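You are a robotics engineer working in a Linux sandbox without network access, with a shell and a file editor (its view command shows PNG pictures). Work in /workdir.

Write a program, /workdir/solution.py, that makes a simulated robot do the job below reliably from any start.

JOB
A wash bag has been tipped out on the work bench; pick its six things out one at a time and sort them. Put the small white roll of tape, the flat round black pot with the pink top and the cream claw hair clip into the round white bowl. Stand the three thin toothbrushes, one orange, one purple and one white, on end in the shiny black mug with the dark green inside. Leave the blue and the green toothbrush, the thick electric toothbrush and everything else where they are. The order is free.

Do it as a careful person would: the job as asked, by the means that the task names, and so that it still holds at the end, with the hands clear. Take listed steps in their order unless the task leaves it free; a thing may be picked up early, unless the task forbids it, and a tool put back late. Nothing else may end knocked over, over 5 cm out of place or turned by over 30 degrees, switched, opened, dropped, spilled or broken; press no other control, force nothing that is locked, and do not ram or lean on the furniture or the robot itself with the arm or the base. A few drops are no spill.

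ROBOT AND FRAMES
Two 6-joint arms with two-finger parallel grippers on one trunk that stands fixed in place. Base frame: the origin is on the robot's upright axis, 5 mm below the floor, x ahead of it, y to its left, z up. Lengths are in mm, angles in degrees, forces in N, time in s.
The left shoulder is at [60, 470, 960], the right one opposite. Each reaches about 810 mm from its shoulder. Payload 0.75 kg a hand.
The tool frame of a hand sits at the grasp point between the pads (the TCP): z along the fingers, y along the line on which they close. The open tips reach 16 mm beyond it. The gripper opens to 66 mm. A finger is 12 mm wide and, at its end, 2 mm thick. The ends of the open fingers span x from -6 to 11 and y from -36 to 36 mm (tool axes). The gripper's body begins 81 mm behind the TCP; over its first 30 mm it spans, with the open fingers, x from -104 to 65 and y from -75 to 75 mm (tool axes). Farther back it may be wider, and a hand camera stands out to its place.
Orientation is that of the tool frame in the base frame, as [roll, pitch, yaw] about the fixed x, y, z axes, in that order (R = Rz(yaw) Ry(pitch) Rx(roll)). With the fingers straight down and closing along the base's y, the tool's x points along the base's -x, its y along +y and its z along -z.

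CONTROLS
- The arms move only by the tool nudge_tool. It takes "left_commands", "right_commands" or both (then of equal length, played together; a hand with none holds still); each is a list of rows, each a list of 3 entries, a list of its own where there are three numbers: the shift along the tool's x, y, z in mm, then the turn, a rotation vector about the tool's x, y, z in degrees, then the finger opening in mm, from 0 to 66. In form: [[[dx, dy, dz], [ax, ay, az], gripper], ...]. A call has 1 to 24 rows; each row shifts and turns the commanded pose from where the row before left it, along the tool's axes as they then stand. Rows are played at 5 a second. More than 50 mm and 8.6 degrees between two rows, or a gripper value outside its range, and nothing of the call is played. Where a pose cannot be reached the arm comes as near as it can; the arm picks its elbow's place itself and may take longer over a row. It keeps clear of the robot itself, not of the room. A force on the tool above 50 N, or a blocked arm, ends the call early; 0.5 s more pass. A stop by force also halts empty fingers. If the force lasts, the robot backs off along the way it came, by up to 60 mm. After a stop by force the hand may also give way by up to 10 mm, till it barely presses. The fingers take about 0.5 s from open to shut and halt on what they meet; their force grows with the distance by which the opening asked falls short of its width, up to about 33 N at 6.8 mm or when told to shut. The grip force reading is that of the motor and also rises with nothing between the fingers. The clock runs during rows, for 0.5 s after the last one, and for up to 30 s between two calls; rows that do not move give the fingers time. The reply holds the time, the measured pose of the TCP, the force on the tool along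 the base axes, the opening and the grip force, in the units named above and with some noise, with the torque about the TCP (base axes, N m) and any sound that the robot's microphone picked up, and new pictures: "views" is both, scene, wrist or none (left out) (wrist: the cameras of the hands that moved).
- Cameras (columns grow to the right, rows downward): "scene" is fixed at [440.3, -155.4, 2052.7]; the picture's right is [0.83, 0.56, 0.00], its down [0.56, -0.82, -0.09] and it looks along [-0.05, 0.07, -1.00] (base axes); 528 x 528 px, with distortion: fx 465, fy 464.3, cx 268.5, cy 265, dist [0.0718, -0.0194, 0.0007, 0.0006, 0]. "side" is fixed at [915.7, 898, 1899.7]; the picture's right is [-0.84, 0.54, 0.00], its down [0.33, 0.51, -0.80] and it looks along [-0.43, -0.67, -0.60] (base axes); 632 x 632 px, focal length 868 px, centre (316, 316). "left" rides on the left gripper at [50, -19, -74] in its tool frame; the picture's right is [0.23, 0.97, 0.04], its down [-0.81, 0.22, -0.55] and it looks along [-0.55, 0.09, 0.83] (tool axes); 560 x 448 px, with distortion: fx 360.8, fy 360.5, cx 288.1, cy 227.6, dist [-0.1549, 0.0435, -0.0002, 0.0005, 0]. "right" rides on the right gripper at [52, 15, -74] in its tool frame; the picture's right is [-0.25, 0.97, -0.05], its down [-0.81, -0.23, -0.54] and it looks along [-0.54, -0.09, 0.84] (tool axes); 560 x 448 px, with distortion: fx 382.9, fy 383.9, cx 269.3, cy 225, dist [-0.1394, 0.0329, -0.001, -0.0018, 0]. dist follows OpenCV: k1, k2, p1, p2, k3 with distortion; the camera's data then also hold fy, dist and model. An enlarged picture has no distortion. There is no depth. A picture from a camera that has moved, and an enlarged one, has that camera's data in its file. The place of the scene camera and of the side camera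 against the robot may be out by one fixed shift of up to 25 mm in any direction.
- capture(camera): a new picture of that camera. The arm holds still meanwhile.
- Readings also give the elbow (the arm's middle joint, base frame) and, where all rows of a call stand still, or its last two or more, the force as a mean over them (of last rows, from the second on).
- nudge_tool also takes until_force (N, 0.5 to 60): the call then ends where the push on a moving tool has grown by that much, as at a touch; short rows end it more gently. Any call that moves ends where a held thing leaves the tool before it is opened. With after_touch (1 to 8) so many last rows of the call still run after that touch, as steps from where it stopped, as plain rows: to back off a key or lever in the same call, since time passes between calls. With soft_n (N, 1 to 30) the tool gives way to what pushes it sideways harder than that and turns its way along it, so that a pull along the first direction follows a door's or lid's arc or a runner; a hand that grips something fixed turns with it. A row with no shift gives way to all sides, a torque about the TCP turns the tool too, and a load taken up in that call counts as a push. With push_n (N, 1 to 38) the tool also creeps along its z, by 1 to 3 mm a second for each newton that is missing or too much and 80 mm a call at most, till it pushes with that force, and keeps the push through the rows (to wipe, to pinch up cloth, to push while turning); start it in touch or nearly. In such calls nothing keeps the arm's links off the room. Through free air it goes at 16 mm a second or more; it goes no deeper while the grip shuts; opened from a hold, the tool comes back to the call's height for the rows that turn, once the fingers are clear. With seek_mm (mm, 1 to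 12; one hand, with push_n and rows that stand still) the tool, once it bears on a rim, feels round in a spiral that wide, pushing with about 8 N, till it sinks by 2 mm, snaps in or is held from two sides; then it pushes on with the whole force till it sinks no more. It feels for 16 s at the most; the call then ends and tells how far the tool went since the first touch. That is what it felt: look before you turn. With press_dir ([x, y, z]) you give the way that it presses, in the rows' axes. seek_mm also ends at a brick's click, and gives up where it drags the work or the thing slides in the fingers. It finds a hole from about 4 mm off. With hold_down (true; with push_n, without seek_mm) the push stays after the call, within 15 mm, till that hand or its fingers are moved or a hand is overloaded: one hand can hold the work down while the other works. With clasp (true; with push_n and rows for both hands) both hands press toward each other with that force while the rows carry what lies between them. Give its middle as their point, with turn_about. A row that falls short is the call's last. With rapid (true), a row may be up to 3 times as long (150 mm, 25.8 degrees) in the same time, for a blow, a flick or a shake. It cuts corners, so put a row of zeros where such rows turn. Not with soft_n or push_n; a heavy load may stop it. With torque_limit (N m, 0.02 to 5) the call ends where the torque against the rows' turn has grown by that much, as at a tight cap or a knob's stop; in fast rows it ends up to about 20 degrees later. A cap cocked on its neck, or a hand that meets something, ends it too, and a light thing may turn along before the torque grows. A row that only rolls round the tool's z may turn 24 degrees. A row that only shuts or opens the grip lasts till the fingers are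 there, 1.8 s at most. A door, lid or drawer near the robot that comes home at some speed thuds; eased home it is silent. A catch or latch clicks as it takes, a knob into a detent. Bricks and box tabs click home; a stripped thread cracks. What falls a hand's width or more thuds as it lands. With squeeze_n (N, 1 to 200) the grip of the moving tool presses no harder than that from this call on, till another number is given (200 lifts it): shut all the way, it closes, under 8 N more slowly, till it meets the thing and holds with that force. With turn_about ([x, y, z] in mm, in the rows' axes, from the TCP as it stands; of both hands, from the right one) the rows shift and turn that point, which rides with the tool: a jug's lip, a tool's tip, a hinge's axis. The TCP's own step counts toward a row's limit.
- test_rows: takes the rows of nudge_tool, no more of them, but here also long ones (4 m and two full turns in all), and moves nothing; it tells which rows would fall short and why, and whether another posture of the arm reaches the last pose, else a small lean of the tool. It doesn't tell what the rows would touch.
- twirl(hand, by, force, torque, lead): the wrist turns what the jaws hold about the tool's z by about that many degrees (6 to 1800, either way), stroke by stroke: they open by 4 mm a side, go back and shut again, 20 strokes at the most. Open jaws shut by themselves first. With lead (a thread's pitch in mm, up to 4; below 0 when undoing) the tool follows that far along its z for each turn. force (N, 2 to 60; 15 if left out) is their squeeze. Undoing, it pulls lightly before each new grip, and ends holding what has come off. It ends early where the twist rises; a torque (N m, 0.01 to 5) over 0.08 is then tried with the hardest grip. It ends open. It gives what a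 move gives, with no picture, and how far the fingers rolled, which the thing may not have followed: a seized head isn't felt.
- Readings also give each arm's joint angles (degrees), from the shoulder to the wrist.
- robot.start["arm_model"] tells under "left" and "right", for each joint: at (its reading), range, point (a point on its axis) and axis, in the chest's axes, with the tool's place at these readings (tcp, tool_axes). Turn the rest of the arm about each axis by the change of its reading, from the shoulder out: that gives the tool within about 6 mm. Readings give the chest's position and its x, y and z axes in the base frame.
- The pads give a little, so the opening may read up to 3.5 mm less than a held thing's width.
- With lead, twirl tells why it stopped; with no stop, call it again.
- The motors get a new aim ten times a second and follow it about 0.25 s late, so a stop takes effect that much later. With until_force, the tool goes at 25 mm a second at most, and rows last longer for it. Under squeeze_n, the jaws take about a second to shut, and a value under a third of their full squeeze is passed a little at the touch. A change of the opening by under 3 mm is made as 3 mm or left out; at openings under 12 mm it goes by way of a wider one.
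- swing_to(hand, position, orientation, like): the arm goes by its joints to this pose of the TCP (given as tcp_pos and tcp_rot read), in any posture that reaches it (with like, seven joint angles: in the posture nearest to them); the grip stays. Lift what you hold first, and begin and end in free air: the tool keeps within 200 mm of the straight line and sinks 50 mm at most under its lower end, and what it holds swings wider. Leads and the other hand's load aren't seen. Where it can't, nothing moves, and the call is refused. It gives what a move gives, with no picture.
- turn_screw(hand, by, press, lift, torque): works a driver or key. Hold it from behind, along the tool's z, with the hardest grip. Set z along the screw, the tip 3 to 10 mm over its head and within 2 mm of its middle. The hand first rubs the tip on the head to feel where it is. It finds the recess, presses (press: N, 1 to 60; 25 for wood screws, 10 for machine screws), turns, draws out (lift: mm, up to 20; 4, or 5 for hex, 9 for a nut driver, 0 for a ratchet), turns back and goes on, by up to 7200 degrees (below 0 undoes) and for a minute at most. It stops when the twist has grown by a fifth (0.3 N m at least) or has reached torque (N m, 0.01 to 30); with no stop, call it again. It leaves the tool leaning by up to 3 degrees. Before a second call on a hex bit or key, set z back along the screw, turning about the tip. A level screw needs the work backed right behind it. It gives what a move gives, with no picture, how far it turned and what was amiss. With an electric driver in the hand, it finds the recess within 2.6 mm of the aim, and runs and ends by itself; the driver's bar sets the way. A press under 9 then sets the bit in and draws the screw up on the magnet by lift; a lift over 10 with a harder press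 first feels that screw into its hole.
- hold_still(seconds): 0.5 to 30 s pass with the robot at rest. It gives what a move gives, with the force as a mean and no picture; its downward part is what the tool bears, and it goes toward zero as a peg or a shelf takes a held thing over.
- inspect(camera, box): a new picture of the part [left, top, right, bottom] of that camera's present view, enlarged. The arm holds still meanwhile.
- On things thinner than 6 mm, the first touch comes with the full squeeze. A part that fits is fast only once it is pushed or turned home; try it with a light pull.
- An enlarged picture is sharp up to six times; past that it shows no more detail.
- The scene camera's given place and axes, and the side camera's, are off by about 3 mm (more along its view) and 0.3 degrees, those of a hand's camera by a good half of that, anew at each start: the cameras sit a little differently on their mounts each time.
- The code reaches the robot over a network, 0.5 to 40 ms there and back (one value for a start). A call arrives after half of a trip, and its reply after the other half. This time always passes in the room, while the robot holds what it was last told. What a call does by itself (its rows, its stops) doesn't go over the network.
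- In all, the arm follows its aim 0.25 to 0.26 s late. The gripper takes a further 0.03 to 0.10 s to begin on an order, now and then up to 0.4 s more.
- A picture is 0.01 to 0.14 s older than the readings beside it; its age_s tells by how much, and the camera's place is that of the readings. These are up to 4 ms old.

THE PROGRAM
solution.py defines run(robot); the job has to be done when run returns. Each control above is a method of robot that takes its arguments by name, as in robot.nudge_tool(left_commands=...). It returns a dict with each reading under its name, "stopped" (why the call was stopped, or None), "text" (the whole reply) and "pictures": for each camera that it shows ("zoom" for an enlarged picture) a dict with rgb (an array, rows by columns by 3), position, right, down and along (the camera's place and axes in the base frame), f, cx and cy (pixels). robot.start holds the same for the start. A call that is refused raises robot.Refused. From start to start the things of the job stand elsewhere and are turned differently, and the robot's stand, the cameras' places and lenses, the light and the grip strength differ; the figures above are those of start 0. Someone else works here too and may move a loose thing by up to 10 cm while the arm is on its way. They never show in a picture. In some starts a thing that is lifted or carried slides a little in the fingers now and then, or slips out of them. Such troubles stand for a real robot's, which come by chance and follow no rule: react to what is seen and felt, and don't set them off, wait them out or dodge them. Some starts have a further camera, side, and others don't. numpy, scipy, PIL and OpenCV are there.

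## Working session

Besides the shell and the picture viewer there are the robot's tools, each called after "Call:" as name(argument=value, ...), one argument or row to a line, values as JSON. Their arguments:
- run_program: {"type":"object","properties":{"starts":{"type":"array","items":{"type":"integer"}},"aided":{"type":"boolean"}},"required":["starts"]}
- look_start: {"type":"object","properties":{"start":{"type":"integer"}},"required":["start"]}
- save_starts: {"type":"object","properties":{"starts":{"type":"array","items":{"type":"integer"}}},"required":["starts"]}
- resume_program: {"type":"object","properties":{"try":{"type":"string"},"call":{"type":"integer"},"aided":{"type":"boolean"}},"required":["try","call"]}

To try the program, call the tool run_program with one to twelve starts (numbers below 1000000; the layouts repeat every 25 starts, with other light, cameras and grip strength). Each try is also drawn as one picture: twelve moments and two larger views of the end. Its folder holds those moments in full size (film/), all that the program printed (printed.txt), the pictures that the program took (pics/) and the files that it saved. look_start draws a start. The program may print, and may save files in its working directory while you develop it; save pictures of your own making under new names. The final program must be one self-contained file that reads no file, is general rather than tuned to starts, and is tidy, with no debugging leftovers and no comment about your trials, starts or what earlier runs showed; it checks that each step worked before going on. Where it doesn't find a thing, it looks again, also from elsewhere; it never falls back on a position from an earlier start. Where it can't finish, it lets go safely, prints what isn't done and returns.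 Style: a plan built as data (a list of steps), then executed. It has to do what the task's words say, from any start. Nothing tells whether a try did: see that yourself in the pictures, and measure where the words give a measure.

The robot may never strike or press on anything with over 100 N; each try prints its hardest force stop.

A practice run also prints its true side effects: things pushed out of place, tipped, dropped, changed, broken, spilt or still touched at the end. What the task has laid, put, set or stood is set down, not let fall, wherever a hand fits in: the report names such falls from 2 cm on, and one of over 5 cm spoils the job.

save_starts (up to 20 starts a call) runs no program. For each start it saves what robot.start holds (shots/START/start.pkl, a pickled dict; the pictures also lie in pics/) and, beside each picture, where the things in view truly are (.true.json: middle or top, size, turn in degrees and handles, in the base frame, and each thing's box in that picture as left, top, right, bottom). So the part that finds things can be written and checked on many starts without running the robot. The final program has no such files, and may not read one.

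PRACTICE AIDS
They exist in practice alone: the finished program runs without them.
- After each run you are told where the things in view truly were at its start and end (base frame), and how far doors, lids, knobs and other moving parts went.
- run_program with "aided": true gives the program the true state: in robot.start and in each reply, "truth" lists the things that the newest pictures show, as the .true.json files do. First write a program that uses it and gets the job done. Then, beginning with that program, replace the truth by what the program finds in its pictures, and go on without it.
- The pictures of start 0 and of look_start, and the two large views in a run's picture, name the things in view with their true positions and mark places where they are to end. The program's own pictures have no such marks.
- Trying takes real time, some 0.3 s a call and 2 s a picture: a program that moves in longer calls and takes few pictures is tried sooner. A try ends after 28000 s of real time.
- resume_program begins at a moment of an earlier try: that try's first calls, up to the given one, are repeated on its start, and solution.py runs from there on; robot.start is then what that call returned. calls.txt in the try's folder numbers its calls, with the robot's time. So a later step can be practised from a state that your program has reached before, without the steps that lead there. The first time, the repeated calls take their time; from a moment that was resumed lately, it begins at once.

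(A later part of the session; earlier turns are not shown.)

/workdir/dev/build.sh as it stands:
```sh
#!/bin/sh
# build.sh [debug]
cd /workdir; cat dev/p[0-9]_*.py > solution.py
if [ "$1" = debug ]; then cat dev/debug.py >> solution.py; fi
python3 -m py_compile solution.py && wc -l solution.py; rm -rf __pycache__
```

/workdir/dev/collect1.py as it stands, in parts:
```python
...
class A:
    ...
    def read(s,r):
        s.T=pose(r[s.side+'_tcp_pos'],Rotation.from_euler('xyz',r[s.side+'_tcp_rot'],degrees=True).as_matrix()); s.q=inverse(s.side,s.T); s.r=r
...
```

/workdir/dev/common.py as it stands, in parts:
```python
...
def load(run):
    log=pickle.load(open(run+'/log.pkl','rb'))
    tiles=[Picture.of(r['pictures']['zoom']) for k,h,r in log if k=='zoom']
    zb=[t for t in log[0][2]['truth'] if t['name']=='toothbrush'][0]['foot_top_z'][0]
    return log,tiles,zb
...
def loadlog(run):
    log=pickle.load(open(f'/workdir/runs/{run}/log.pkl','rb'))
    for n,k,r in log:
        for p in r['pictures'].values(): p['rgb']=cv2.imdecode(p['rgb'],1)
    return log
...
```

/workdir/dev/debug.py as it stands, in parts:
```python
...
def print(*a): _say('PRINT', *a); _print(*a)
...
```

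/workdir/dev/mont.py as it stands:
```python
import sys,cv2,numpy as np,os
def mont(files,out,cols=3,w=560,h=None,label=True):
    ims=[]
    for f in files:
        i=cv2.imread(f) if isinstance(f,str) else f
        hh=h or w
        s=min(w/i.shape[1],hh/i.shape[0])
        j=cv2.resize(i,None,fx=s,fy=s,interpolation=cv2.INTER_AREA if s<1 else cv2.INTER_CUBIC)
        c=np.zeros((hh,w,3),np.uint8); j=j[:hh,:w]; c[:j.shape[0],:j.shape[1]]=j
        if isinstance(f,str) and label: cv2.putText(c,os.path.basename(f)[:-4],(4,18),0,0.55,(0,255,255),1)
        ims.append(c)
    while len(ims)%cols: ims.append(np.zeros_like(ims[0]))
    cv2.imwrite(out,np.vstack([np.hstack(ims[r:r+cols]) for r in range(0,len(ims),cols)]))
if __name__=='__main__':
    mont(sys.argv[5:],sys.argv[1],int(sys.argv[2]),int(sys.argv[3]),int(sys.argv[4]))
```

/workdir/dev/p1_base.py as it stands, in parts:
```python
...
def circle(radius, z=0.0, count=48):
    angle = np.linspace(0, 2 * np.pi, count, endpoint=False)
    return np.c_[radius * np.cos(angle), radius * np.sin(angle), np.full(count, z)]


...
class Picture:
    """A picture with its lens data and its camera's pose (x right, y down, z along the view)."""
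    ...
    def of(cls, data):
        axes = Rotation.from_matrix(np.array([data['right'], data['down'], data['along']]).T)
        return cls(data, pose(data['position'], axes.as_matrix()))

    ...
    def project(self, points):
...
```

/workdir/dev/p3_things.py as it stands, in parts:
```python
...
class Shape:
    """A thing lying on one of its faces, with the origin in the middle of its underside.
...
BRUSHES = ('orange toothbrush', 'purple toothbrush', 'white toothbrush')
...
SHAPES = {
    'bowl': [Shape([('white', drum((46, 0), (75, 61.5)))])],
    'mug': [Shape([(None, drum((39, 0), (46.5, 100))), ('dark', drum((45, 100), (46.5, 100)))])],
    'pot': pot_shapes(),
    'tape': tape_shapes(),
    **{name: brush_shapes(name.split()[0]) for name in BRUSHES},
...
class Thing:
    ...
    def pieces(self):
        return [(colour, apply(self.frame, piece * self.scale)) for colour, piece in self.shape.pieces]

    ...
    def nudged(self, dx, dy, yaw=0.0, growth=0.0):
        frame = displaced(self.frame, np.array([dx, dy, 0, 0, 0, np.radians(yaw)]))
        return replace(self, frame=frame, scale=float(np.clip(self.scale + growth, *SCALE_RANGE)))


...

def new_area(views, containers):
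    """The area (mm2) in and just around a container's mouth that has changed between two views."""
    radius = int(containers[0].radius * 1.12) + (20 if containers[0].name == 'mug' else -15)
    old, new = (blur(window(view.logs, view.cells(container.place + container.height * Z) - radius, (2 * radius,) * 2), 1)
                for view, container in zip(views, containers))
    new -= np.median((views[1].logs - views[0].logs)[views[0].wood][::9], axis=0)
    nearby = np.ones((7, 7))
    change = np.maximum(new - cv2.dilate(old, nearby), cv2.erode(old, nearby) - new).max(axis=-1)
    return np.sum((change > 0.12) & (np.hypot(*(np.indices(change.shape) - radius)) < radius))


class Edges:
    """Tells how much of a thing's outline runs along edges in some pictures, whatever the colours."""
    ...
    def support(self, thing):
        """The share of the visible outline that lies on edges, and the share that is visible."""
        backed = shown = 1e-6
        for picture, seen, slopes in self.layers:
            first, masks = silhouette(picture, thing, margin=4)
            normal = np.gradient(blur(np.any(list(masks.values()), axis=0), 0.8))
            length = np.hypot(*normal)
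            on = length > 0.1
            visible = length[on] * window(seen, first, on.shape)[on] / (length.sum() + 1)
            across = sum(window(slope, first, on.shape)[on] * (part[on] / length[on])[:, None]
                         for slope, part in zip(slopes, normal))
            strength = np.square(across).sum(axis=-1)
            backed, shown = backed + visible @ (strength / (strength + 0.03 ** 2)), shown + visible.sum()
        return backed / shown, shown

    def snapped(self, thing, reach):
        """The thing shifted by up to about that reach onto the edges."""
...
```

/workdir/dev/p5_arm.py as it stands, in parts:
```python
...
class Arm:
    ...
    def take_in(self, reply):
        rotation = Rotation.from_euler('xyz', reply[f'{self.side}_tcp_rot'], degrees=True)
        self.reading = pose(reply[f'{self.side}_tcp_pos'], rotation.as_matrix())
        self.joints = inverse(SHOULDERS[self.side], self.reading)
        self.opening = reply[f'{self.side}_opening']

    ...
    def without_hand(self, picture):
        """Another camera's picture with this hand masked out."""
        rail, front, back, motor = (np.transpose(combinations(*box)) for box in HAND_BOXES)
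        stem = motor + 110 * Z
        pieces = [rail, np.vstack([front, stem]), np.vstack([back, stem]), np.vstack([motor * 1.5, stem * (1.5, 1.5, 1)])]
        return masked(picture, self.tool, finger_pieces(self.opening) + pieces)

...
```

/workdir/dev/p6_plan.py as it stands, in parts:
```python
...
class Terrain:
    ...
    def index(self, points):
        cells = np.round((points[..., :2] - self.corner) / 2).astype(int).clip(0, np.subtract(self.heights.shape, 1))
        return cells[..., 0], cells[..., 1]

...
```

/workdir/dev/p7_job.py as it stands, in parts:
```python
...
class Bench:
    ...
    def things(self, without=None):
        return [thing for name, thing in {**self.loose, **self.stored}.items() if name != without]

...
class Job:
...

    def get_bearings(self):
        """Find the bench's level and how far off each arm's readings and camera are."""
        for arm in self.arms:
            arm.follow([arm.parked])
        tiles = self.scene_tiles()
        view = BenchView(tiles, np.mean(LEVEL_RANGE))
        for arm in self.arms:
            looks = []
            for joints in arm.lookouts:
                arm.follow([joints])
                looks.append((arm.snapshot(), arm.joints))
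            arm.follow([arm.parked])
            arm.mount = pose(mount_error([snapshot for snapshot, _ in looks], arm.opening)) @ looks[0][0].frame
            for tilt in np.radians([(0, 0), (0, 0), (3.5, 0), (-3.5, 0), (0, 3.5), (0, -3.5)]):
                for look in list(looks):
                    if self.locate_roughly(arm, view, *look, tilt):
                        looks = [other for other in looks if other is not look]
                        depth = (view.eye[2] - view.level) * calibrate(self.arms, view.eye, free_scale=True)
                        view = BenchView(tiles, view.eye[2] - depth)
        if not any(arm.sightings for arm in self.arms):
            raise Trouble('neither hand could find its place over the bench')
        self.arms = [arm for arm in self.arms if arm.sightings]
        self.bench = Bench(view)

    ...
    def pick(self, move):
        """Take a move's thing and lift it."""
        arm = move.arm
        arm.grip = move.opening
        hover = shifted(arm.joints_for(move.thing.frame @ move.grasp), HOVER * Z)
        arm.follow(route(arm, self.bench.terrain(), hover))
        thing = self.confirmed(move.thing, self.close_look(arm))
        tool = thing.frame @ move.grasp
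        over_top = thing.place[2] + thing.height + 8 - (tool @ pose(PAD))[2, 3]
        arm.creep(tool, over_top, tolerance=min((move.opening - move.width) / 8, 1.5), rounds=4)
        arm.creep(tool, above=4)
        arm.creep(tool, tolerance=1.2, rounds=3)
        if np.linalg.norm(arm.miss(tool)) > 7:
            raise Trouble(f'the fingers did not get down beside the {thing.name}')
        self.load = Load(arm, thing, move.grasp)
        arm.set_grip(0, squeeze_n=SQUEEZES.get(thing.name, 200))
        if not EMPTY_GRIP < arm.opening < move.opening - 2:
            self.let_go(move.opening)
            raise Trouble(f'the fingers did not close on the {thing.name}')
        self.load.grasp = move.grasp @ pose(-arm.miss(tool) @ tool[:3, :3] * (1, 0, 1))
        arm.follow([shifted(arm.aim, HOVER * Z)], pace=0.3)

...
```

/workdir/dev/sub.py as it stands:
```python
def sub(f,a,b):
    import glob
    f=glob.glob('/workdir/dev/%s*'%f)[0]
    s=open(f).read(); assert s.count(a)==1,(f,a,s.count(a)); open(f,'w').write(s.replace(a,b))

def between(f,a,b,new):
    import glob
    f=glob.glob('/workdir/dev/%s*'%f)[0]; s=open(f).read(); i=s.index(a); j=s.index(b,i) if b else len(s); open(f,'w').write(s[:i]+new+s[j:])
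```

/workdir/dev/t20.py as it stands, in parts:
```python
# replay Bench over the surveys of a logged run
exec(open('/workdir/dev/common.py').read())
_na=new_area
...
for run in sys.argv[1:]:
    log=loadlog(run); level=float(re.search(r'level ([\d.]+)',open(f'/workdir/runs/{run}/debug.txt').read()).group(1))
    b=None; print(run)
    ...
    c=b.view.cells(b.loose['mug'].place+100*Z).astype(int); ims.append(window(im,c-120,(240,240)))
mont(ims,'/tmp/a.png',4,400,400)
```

Call:
run_program(
  starts=[5,7,14,18],
  aided=true,
)

```text
start 5: the program ran to its end; ended at 366 s after 277 calls; force stops 0; side effects: none; picture: runs/009_start5/film.png
truly, at the start (base frame, mm): tape roll middle [494.0, 108.0, 923.0], turned 91.0 degrees; washing bowl middle [400.0, 295.0, 938.0], turned -10.0 degrees; gel pot middle [383.0, 149.0, 914.0], turned 155.0 degrees; hair clip middle [424.0, -20.0, 926.0], turned -58.0 degrees; toothbrush middle [573.0, 97.0, 913.0], turned -100.0 degrees; tooth mug middle [519.0, -221.0, 958.0], turned -124.0 degrees; toothbrush middle [513.0, 86.0, 913.0], turned 87.0 degrees; toothbrush middle [478.0, 82.0, 913.0], turned 91.0 degrees; second monday morning lid middle [408.0, -658.0, 926.0], turned to -0.0 degrees (shut 0.0, open 115.0); second tuesday morning lid middle [411.0, -686.0, 926.0], turned to -0.0 degrees (shut 0.0, open 115.0); second wednesday morning lid middle [413.0, -713.0, 926.0], turned to -0.0 degrees (shut 0.0, open 115.0); second thursday morning lid middle [415.0, -741.0, 926.0], turned to -0.0 degrees (shut 0.0, open 115.0); fifth hair clip jaw middle [409.0, -26.0, 926.0], turned to -0.0 degrees (shut 0.0, open 45.0); morning pill organiser middle [418.0, -741.0, 915.0], turned -85.0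 degrees; second friday morning lid middle [417.0, -768.0, 926.0], turned to -0.0 degrees (shut 0.0, open 115.0); tablet middle [617.0, -444.0, 912.0], turned -85.0 degrees
truly, at the end (base frame, mm): tape roll middle [375.0, 314.0, 918.0], turned -32.0 degrees; washing bowl middle [394.0, 300.0, 938.0], turned -10.0 degrees; gel pot middle [413.0, 314.0, 930.0], turned 79.0 degrees; hair clip middle [419.0, 265.0, 942.0], turned -158.0 degrees; toothbrush middle [537.0, -235.0, 992.0], turned -9.0 degrees; tooth mug middle [519.0, -220.0, 958.0], turned -124.0 degrees; toothbrush middle [537.0, -215.0, 1001.0], turned 89.0 degrees; toothbrush middle [535.0, -199.0, 991.0], turned 18.0 degrees; second monday morning lid middle [408.0, -658.0, 926.0], turned to -0.0 degrees (shut 0.0, open 115.0); second tuesday morning lid middle [411.0, -686.0, 926.0], turned to -0.0 degrees (shut 0.0, open 115.0); second wednesday morning lid middle [413.0, -713.0, 926.0], turned to -0.0 degrees (shut 0.0, open 115.0); second thursday morning lid middle [415.0, -741.0, 926.0], turned to -0.0 degrees (shut 0.0, open 115.0); morning pill organiser middle [418.0, -741.0, 915.0], turned -85.0 degrees; second friday morning lid middle [417.0, -768.0, 926.0], turned to -0.0 degrees (shut 0.0, open 115.0); second saturday morning lid middle [420.0, -796.0, 926.0], turned to -0.0 degrees (shut 0.0, open 115.0); fifth hair clip jaw middle [413.0, 274.0, 953.0], turned to -0.0 degrees (shut 0.0, open 45.0)
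truly, parts that move: second monday morning lid turns from 0 (shut) to 115 (open) degrees: -0 at the start, -0 to -0 on the way, -0 at the end; second tuesday morning lid turns from 0 (shut) to 115 (open) degrees: -0 at the start, -0 to -0 on the way, -0 at the end; second wednesday morning lid turns from 0 (shut) to 115 (open) degrees: -0 at the start, -0 to -0 on the way, -0 at the end; second thursday morning lid turns from 0 (shut) to 115 (open) degrees: -0 at the start, -0 to -0 on the way, -0 at the end; fifth hair clip jaw turns from 0 (shut) to 45 (open) degrees: -0 at the start, -0 to -0 on the way, -0 at the end; second friday morning lid turns from 0 (shut) to 115 (open) degrees: -0 at the start, -0 to -0 on the way, -0 at the end; second saturday morning lid turns from 0 (shut) to 115 (open) degrees: -0 at the start, -0 to -0 on the way, -0 at the end; pill crusher lever turns from -75 (shut) to 0 (open) degrees: -75 at the start, -75 to -75 on the way, -75 at the end

start 7: the program ran to its end; ended at 408 s after 346 calls; force stops 0; side effects: none; picture: runs/009_start7/film.png
truly, at the start (base frame, mm): tape roll middle [470.0, -87.0, 904.0], turned 93.0 degrees; washing bowl middle [398.0, 242.0, 918.0], turned -116.0 degrees; gel pot middle [341.0, -36.0, 895.0], turned 164.0 degrees; hair clip middle [371.0, -209.0, 906.0], turned 88.0 degrees; toothbrush middle [542.0, -88.0, 894.0], turned 113.0 degrees; tooth mug middle [530.0, -423.0, 938.0], turned 180.0 degrees; toothbrush middle [487.0, -109.0, 894.0], turned 94.0 degrees; toothbrush middle [455.0, -116.0, 894.0], turned 91.0 degrees; fifth hair clip jaw middle [386.0, -211.0, 906.0], turned to -0.0 degrees (shut 0.0, open 45.0); cleaning cloth middle [392.0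, 485.0, 889.0], its own corners [[492.0, 423.0, 889.0], [455.0, 580.0, 889.0], [296.0, 545.0, 889.0], [334.0, 387.0, 890.0]], 100% lying open; water jug middle [568.0, 505.0, 949.0], turned 53.0 degrees; folded glasses middle [426.0, 671.0, 907.0], turned -97.0 degrees; saline bottle cap middle [638.0, -265.0, 1000.0], turned -42.0 degrees; scarf ring middle [581.0, 629.0, 894.0], turned 93.0 degrees; comb middle [566.0, 282.0, 888.0], turned -120.0 degrees; saline bottle middle [639.0, -265.0, 946.0], turned -42.0 degrees
truly, at the end (base frame, mm): tape roll middle [385.0, 261.0, 899.0], turned -117.0 degrees; washing bowl middle [398.0, 241.0, 918.0], turned -116.0 degrees; gel pot middle [401.0, 220.0, 908.0], turned 156.0 degrees; hair clip middle [399.0, 259.0, 928.0], turned -179.0 degrees; toothbrush middle [514.0, -445.0, 975.0], turned -82.0 degrees; tooth mug middle [531.0, -424.0, 938.0], turned 179.0 degrees; toothbrush middle [543.0, -441.0, 971.0], turned -77.0 degrees; toothbrush middle [530.0, -444.0, 971.0], turned -76.0 degrees; cleaning cloth middle [392.0, 485.0, 889.0], its own corners [[492.0, 423.0, 889.0], [455.0, 580.0, 889.0], [296.0, 545.0, 889.0], [334.0, 387.0, 890.0]], 100% lying open; folded glasses middle [426.0, 671.0, 907.0], turned -97.0 degrees; water jug middle [568.0, 505.0, 949.0], turned 53.0 degrees; fifth hair clip jaw middle [401.0, 274.0, 927.0], turned to -0.0 degrees (shut 0.0, open 45.0); second monday morning lid middle [421.0, -838.0, 908.0], turned to -0.0 degrees (shut 0.0, open 115.0); scarf ring middle [581.0, 629.0, 894.0], turned 93.0 degrees; second tuesday morning lid middle [424.0, -866.0, 908.0], turned to -0.0 degrees (shut 0.0, open 115.0); scarf ring middle [574.0, 732.0, 894.0], turned 93.0 degrees
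truly, parts that move: fifth hair clip jaw turns from 0 (shut) to 45 (open) degrees: -0 at the start, -0 to 2.7 on the way, -0 at the end; second monday morning lid turns from 0 (shut) to 115 (open) degrees: -0 at the start, -0 to -0 on the way, -0 at the end; second tuesday morning lid turns from 0 (shut) to 115 (open) degrees: -0 at the start, -0 to -0 on the way, -0 at the end; pill crusher lever turns from -75 (shut) to 0 (open) degrees: -75 at the start, -75 to -75 on the way, -75 at the end; battery tester slider slides from 0 (shut) to 14 (open) mm: -0 at the start, -0 to -0 on the way, -0 at the end
the pot is no longer where it was

start 14: the program ran to its end; ended at 262 s after 209 calls; force stops 0; side effects: none; picture: runs/009_start14/film.png
truly, at the start (base frame, mm): tape roll middle [470.0, 156.0, 923.0], turned 97.0 degrees; washing bowl middle [421.0, 363.0, 939.0], turned 105.0 degrees; gel pot middle [411.0, 157.0, 915.0], turned -173.0 degrees; hair clip middle [409.0, 71.0, 927.0], turned 82.0 degrees; toothbrush middle [520.0, 125.0, 912.0], turned 96.0 degrees; tooth mug middle [553.0, -86.0, 957.0], turned 92.0 degrees; toothbrush middle [490.0, 128.0, 912.0], turned 96.0 degrees; toothbrush middle [457.0, 128.0, 912.0], turned 97.0 degrees; second monday morning lid middle [467.0, -614.0, 926.0], turned to -0.0 degrees (shut 0.0, open 115.0); second tuesday morning lid middle [472.0, -642.0, 926.0], turned to -0.0 degrees (shut 0.0, open 115.0); second wednesday morning lid middle [478.0, -669.0, 926.0], turned to -0.0 degrees (shut 0.0, open 115.0); fifth hair clip jaw middle [425.0, 67.0, 926.0], turned to -0.0 degrees (shut 0.0, open 45.0); morning pill organiser middle [486.0, -696.0, 914.0], turned -79.0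 degrees; comb middle [519.0, 543.0, 906.0], turned -117.0 degrees; rechargeable battery middle [637.0, 369.0, 916.0], turned -98.0 degrees
truly, at the end (base frame, mm): tape roll middle [447.0, 363.0, 918.0], turned 99.0 degrees; washing bowl middle [421.0, 363.0, 939.0], turned 105.0 degrees; gel pot middle [399.0, 365.0, 928.0], turned 157.0 degrees; hair clip middle [442.0, 363.0, 949.0], turned 93.0 degrees; toothbrush middle [563.0, -99.0, 992.0], turned -84.0 degrees; tooth mug middle [551.0, -80.0, 957.0], turned 86.0 degrees; toothbrush middle [529.0, -96.0, 993.0], turned -104.0 degrees; toothbrush middle [552.0, -105.0, 993.0], turned -91.0 degrees; cleaning cloth middle [355.0, 732.0, 908.0], its own corners [[461.0, 676.0, 907.0], [413.0, 834.0, 907.0], [254.0, 788.0, 907.0], [302.0, 630.0, 908.0]], 100% lying open; second monday morning lid middle [467.0, -614.0, 926.0], turned to -0.0 degrees (shut 0.0, open 115.0); second tuesday morning lid middle [472.0, -642.0, 926.0], turned to -0.0 degrees (shut 0.0, open 115.0); second wednesday morning lid middle [478.0, -669.0, 926.0], turned to -0.0 degrees (shut 0.0, open 115.0); fifth hair clip jaw middle [459.0, 362.0, 948.0], turned to -0.0 degrees (shut 0.0, open 45.0); second thursday morning lid middle [483.0, -697.0, 926.0], turned to -0.0 degrees (shut 0.0, open 115.0); comb middle [519.0, 543.0, 906.0], turned -117.0 degrees; morning pill organiser middle [486.0, -696.0, 914.0], turned -79.0 degrees
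truly, parts that move: second monday morning lid turns from 0 (shut) to 115 (open) degrees: -0 at the start, -0 to -0 on the way, -0 at the end; second tuesday morning lid turns from 0 (shut) to 115 (open) degrees: -0 at the start, -0 to -0 on the way, -0 at the end; second wednesday morning lid turns from 0 (shut) to 115 (open) degrees: -0 at the start, -0 to -0 on the way, -0 at the end; fifth hair clip jaw turns from 0 (shut) to 45 (open) degrees: -0 at the start, -0 to -0 on the way, -0 at the end; battery tester slider slides from 0 (shut) to 15 (open) mm: -0 at the start, -0 to -0 on the way, -0 at the end; pill crusher lever turns from -75 (shut) to 0 (open) degrees: -75 at the start, -75 to -75 on the way, -75 at the end; dental drawer slides from 0 (shut) to 348 (open) mm: 0 at the start, 0 to 0 on the way, 0 at the end; tablet drawer slides from 0 (shut) to 348 (open) mm: 0 at the start, 0 to 0 on the way, 0 at the end

start 18: the program ran to its end; ended at 347 s after 270 calls; force stops 0; side effects: none; picture: runs/009_start18/film.png
truly, at the start (base frame, mm): tape roll middle [454.0, -17.0, 911.0], turned 96.0 degrees; washing bowl middle [434.0, 210.0, 923.0], turned -53.0 degrees; gel pot middle [342.0, -6.0, 902.0], turned -141.0 degrees; hair clip middle [338.0, -159.0, 913.0], turned -122.0 degrees; toothbrush middle [528.0, -86.0, 901.0], turned -69.0 degrees; tooth mug middle [542.0, -391.0, 946.0], turned 110.0 degrees; toothbrush middle [468.0, -49.0, 901.0], turned 98.0 degrees; toothbrush middle [431.0, -47.0, 901.0], turned 93.0 degrees; fifth hair clip jaw middle [327.0, -150.0, 912.0], turned to -0.0 degrees (shut 0.0, open 45.0); cleaning cloth middle [346.0, 557.0, 897.0], its own corners [[450.0, 500.0, 897.0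], [404.0, 657.0, 897.0], [246.0, 613.0, 896.0], [292.0, 456.0, 897.0]], 100% lying open; water jug middle [577.0, 528.0, 956.0], turned 102.0 degrees; folded glasses middle [371.0, 747.0, 915.0], turned -94.0 degrees; saline bottle cap middle [623.0, -156.0, 1005.0], turned -118.0 degrees; comb middle [564.0, 340.0, 896.0], turned -75.0 degrees; scarf ring middle [529.0, 714.0, 902.0], turned 96.0 degrees; saline bottle middle [623.0, -156.0, 952.0], turned -118.0 degrees
truly, at the end (base frame, mm): tape roll middle [421.0, 227.0, 906.0], turned -54.0 degrees; washing bowl middle [434.0, 210.0, 923.0], turned -53.0 degrees; gel pot middle [439.0, 190.0, 915.0], turned -149.0 degrees; hair clip middle [449.0, 238.0, 932.0], turned -21.0 degrees; toothbrush middle [566.0, -400.0, 982.0], turned 19.0 degrees; tooth mug middle [542.0, -391.0, 946.0], turned 110.0 degrees; toothbrush middle [541.0, -364.0, 982.0], turned 131.0 degrees; toothbrush middle [527.0, -377.0, 979.0], turned 142.0 degrees; cleaning cloth middle [346.0, 557.0, 897.0], its own corners [[450.0, 500.0, 897.0], [404.0, 657.0, 897.0], [246.0, 613.0, 896.0], [292.0, 456.0, 897.0]], 100% lying open; folded glasses middle [371.0, 747.0, 915.0], turned -94.0 degrees; second monday morning lid middle [444.0, -783.0, 915.0], turned to -0.0 degrees (shut 0.0, open 115.0); water jug middle [577.0, 528.0, 956.0], turned 102.0 degrees; second tuesday morning lid middle [449.0, -810.0, 915.0], turned to -0.0 degrees (shut 0.0, open 115.0); second wednesday morning lid middle [454.0, -837.0, 915.0], turned to -0.0 degrees (shut 0.0, open 115.0); second thursday morning lid middle [458.0, -864.0, 915.0], turned to -0.0 degrees (shut 0.0, open 115.0); trinket dish middle [547.0, 766.0, 903.0], turned -84.0 degrees
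truly, parts that move: fifth hair clip jaw turns from 0 (shut) to 45 (open) degrees: -0 at the start, -0 to -0 on the way, -0 at the end; second monday morning lid turns from 0 (shut) to 115 (open) degrees: -0 at the start, -0 to -0 on the way, -0 at the end; second tuesday morning lid turns from 0 (shut) to 115 (open) degrees: -0 at the start, -0 to -0 on the way, -0 at the end; second wednesday morning lid turns from 0 (shut) to 115 (open) degrees: -0 at the start, -0 to -0 on the way, -0 at the end; second thursday morning lid turns from 0 (shut) to 115 (open) degrees: -0 at the start, -0 to -0 on the way, -0 at the end; battery tester slider slides from 0 (shut) to 15 (open) mm: -0 at the start, -0 to -0 on the way, -0 at the end; pill crusher lever turns from -75 (shut) to 0 (open) degrees: -75 at the start, -75 to -75 on the way, -75 at the end; dental drawer slides from 0 (shut) to 345 (open) mm: 0 at the start, 0 to 0 on the way, 0 at the end
```

```bash
cd /workdir && cat > dev/an.py <<'E'
# an.py RUN.. : per move summary with in-hand error against truth
exec(open('/workdir/dev/common.py').read())
TN={'bowl':'washing bowl','mug':'tooth mug','pot':'gel pot','tape':'tape roll','clip':'hair clip'}
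def mk(d): return Thing(d[0],SHAPES[d[0]][d[1]],d[2],d[3])
f=lambda a:','.join('%.0f'%x for x in a)
for run in sys.argv[1:]:
  for d in sorted(glob.glob(f'/workdir/runs/{run}*')):
    log=pickle.load(open(d+'/log.pkl','rb')); ev=[]
    for l in open(d+'/debug.txt'):
        m=re.match(r'\[(\d+) \d+s\] +(.*)',l)
        if m: ev.append((int(m.group(1)),m.group(2)))
        else: print(l.rstrip())
    off=None
    for i,(n,k,r) in enumerate(log):
        st=r.get('state')
        if st and st['load'] and r.get('truth') and not log[i-1][2].get('state'):
            th=mk(st['load'][0]); fr=st['tool']@np.linalg.inv(st['load'][1]); c=fr[:3]@[0,0,th.height/2,1]
            T=[t for t in r['truth'] if t['name']==TN.get(th.name,'toothbrush')]
            if not T: continue
            t=min(T,key=lambda t:np.linalg.norm(t['centre']-c))
            if 'squeeze_n' in log[i-1][1]: off=t['centre']-c
            else: ev.append((i,'H[%s]'%f(t['centre']-c-off)+' t%.0f'%(t['tilt']-np.degrees(np.arccos(fr[2,2])))))
    print('\n==',d[-11:],end='')
    for i,e in sorted(ev,key=lambda e:e[0]):
        w=e.replace(' toothbrush','').split()
        vec=[np.array(x.replace(',',' ').split(),float) for x in re.findall(r'\[([-\d., e]+)\]',e)] if w[0] in('MOVE','creep','snapped','sight') else []
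        if w[0]=='MOVE': print('\n%d %s %s %s %s x%.0f o%s'%(i,w[1][:4],w[2][0],w[3][0].upper(),w[5],vec[0][0],w[w.index('open')+1]),end=' ')
        elif w[0]=='creep':
            if np.linalg.norm(vec[0])>(3.5 if w[1]=='0' else 7): print('c%s[%s]'%(w[1],f(vec[0])),end=' ')
        elif w[0]=='snapped': print('s%.0f/%s/%s'%(np.linalg.norm(vec[0]),w[-5][1:],w[-3]),end=' ')
        elif w[0]=='grip' and w[1]=='0': print('g'+w[3],end=' ')
        elif w[0]=='sight':
            if w[2]=='False' and float(w[3])>0.55: print('rej',end=' ')
        elif w[0]=='new_area': print('new'+w[2],end=' ')
        elif w[0][0] in 'HPS': print(e[:70],end=' ')
        elif w[0]=='bearings': print(' sightings',re.findall(r'\((\d), array',e),end='')
        elif w[0]=='view' and '~' in e: print('ODD',re.findall(r'\w+\*?~',e),end=' ')
print()
E
OMP_NUM_THREADS=1 python3 dev/an.py 009
```

```text
== 009_start14 sightings ['3', '3']
25 tape l F 1.6 x0 o58 rej s4/.78/0.77 g43.5 H[-2,-0,-1] t-2 s0/.78/0.89 new2756 
53 pot l F 2.9 x0 o66 s1/.96/0.93 g60.5 H[0,1,-2] t0 s1/.78/0.93 new7022 
85 clip l F 2.7 x0 o56 s2/.81/0.81 g27.8 H[1,-1,-4] t0 s0/.82/0.76 new3210 
117 oran l F 2.4 x33 o23 s1/.92/0.38 g10.2 H[-1,-1,-4] t1 s1/.62/0.42 c0[1,1,-4] new2819 
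148 purp l F 2.5 x33 o23 s1/.97/0.54 g9.9 H[-2,3,-5] t-0 s1/.57/0.37 c0[-1,1,-4] new1972 
178 whit l F 3.1 x33 o23 rej s2/.99/0.54 g9.9 H[-2,4,-3] t-1 s2/.59/0.93 c0[-1,1,-4] new2877 
== 009_start18 sightings ['3', '3']
26 tape l F 3.0 x0 o57 s1/.86/0.93 g42.0 H[-0,1,-0] t6 s1/.83/0.82 new2382 
56 pot l F 2.1 x0 o65 s1/.95/0.93 g51.2 H[1,-2,2] t0 s1/.89/1.00 new4991 
86 clip r R 6.2 x0 o52 s0/.80/0.88 g23.3 H[-8,7,-1] t0 
113 clip l F 2.8 x0 o52 s1/.91/0.92 g23.9 H[10,9,-2] t-0 s1/.81/0.55 new2370 
142 oran r F 3.5 x21 o25 s2/.90/0.35 g12.0 H[-3,1,-1] t1 s2/.73/0.93 new2765 
177 purp r R 5.6 x5 o26 s1/.95/0.70 g12.0 H[-0,0,0] t-0 
204 purp r F 2.2 x21 o25 s0/.95/0.66 g11.5 H[-2,-1,-2] t0 s2/.64/0.93 new2682 
237 whit r F 8.9 x20 o25 s1/.96/0.33 g12.0 H[-3,0,-1] t-0 s1/.60/1.13 new4877 
== /009_start5 sightings ['3', '3']
24 tape l F 2.1 x0 o60 s2/.96/0.93 c0[-0,0,4] g43.7 H[-3,1,-4] t2 s0/.82/0.92 new3616 
54 pot l F 2.5 x0 o66 s0/.91/0.93 g57.1 H[1,-0,-1] t-0 s0/.91/1.08 c0[-1,0,-4] new8627 
85 clip l F 3.6 x0 o54 s1/.81/0.53 g25.9 H[1,-6,-1] t2 s1/.85/1.00 new7252 
114 oran l R 6.1 x33 o23 s1/.96/0.45 g10.3 H[1,1,-0] t3 
139 oran r F 0.2 x21 o26 s2/.93/0.71 g11.8 H[-1,1,-0] t0 s2/.75/0.93 new3383 
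167 purp l R 5.2 x5 o26 s2/.95/0.68 g12.2 H[-1,-3,-1] t-0 
192 purp r F 1.8 x21 o26 s1/.95/0.38 g11.8 H[2,2,1] t10 s2/.77/0.97 new1033 
223 whit l R 8.8 x5 o26 s2/.98/0.31 g12.2 H[-0,-0,-1] t10 c10[0,-1,-19] 
248 whit r F 3.1 x20 o25 s1/.97/0.83 g11.8 H[-2,0,-5] t-1 s2/.78/0.93 c0[-4,4,-3] new4997 
== /009_start7 sightings ['3', '3']
28 tape r R 5.6 x0 o57 s1/.99/0.93 g41.8 H[-0,-1,-1] t3 
57 tape l F 1.8 x0 o57 s1/.99/0.93 g41.9 H[-2,0,-5] t0 s1/.79/0.98 new3208 
91 pot l F 2.7 x0 o66 s1/.05/0.93 PRINT the pot is no longer where it was 
106 pot l F 4.0 x0 o66 s2/.98/0.93 g54.8 H[-1,0,-2] t-1 s1/.92/1.15 c0[-1,2,-3] new6520 
142 clip r R 6.0 x0 o53 s0/.91/0.91 g26.0 H[-0,0,-4] t1 
172 clip l F 2.3 x0 o53 s1/.91/0.91 g31.4 H[7,-6,-11] t2 s1/.93/1.22 new2916 
207 oran r F 2.3 x33 o23 s0/.97/0.77 g10.7 H[-1,-1,-1] t-1 rej s5/.81/0.58 new3753 
242 purp r F 2.9 x20 o25 s0/.97/0.69 g12.0 H[-1,-1,-0] t0 rej s4/.89/0.33 new2519 
279 whit r R 5.8 x20 o25 s0/.97/0.85 g12.2 H[-1,-1,-2] t0 
311 whit r F 1.1 x20 o25 s2/.91/0.68 g11.6 H[2,-1,-2] t-0 rej s3/.71/0.85 new2415 
```

```bash
cd /workdir && python3 - <<'E'
exec(open('dev/sub.py').read())
sub('p3','''        backed = shown = 1e-6
''','''        thing = replace(thing, shape=Shape([piece for piece in thing.shape.pieces if piece[0]]))
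        backed = shown = 1e-6
''')
E
sh dev/build.sh debug; cat > dev/t21.py <<'E'
exec(open('/workdir/dev/common.py').read())
def mk(d): return Thing(d[0],SHAPES[d[0]][d[1]],d[2],d[3])
ims=[]
class A(Arm):
    def __init__(s,t,o): s._t=t; s.opening=o
    tool=property(lambda s:s._t)
for run in sys.argv[1:]:
    log=loadlog(run)
    for i,(n,k,r) in enumerate(log):
        if 'things' in r: things={d[0]:mk(d) for d in r['things']}
        st=log[i-1][2].get('state')
        if n=='inspect' and st and st['load']:
            name=st['load'][0][0]
            if name in('tape','pot'): continue
            c=things['mug' if name in BRUSHES else 'bowl']
            p=A(st['tool'],log[i-1][2][st['side']+'_opening']).without_hand(Picture.of(r['pictures']['zoom']))
            im=p.data['rgb'][...,::-1].copy(); cv2.drawContours(im,cv2.findContours(p.hidden,1,1)[0],-1,(0,0,255),2)
            e=Edges(p); sn=e.snapped(c,4.5)
            cv2.polylines(im,[p.project(sn.pieces()[-1][1][1]).round().astype(np.int32)],True,(0,255,0),1)
            moved=[e.support(e.snapped(c.nudged(*d[:2]),4.5))[0] for d in circle(25,count=4)]
            cv2.putText(im,'%.2f v%.2f m%.2f d%.0f'%(*e.support(sn),max(moved),np.linalg.norm(sn.place-c.place)),(5,30),0,1.1,(0,255,255),2); ims.append(im)
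mont(ims,'/tmp/a.png',4,380,380)
E
OMP_NUM_THREADS=1 python3 dev/t21.py 009_start14 009_start7 009_start18
```

```text
1495 solution.py
```

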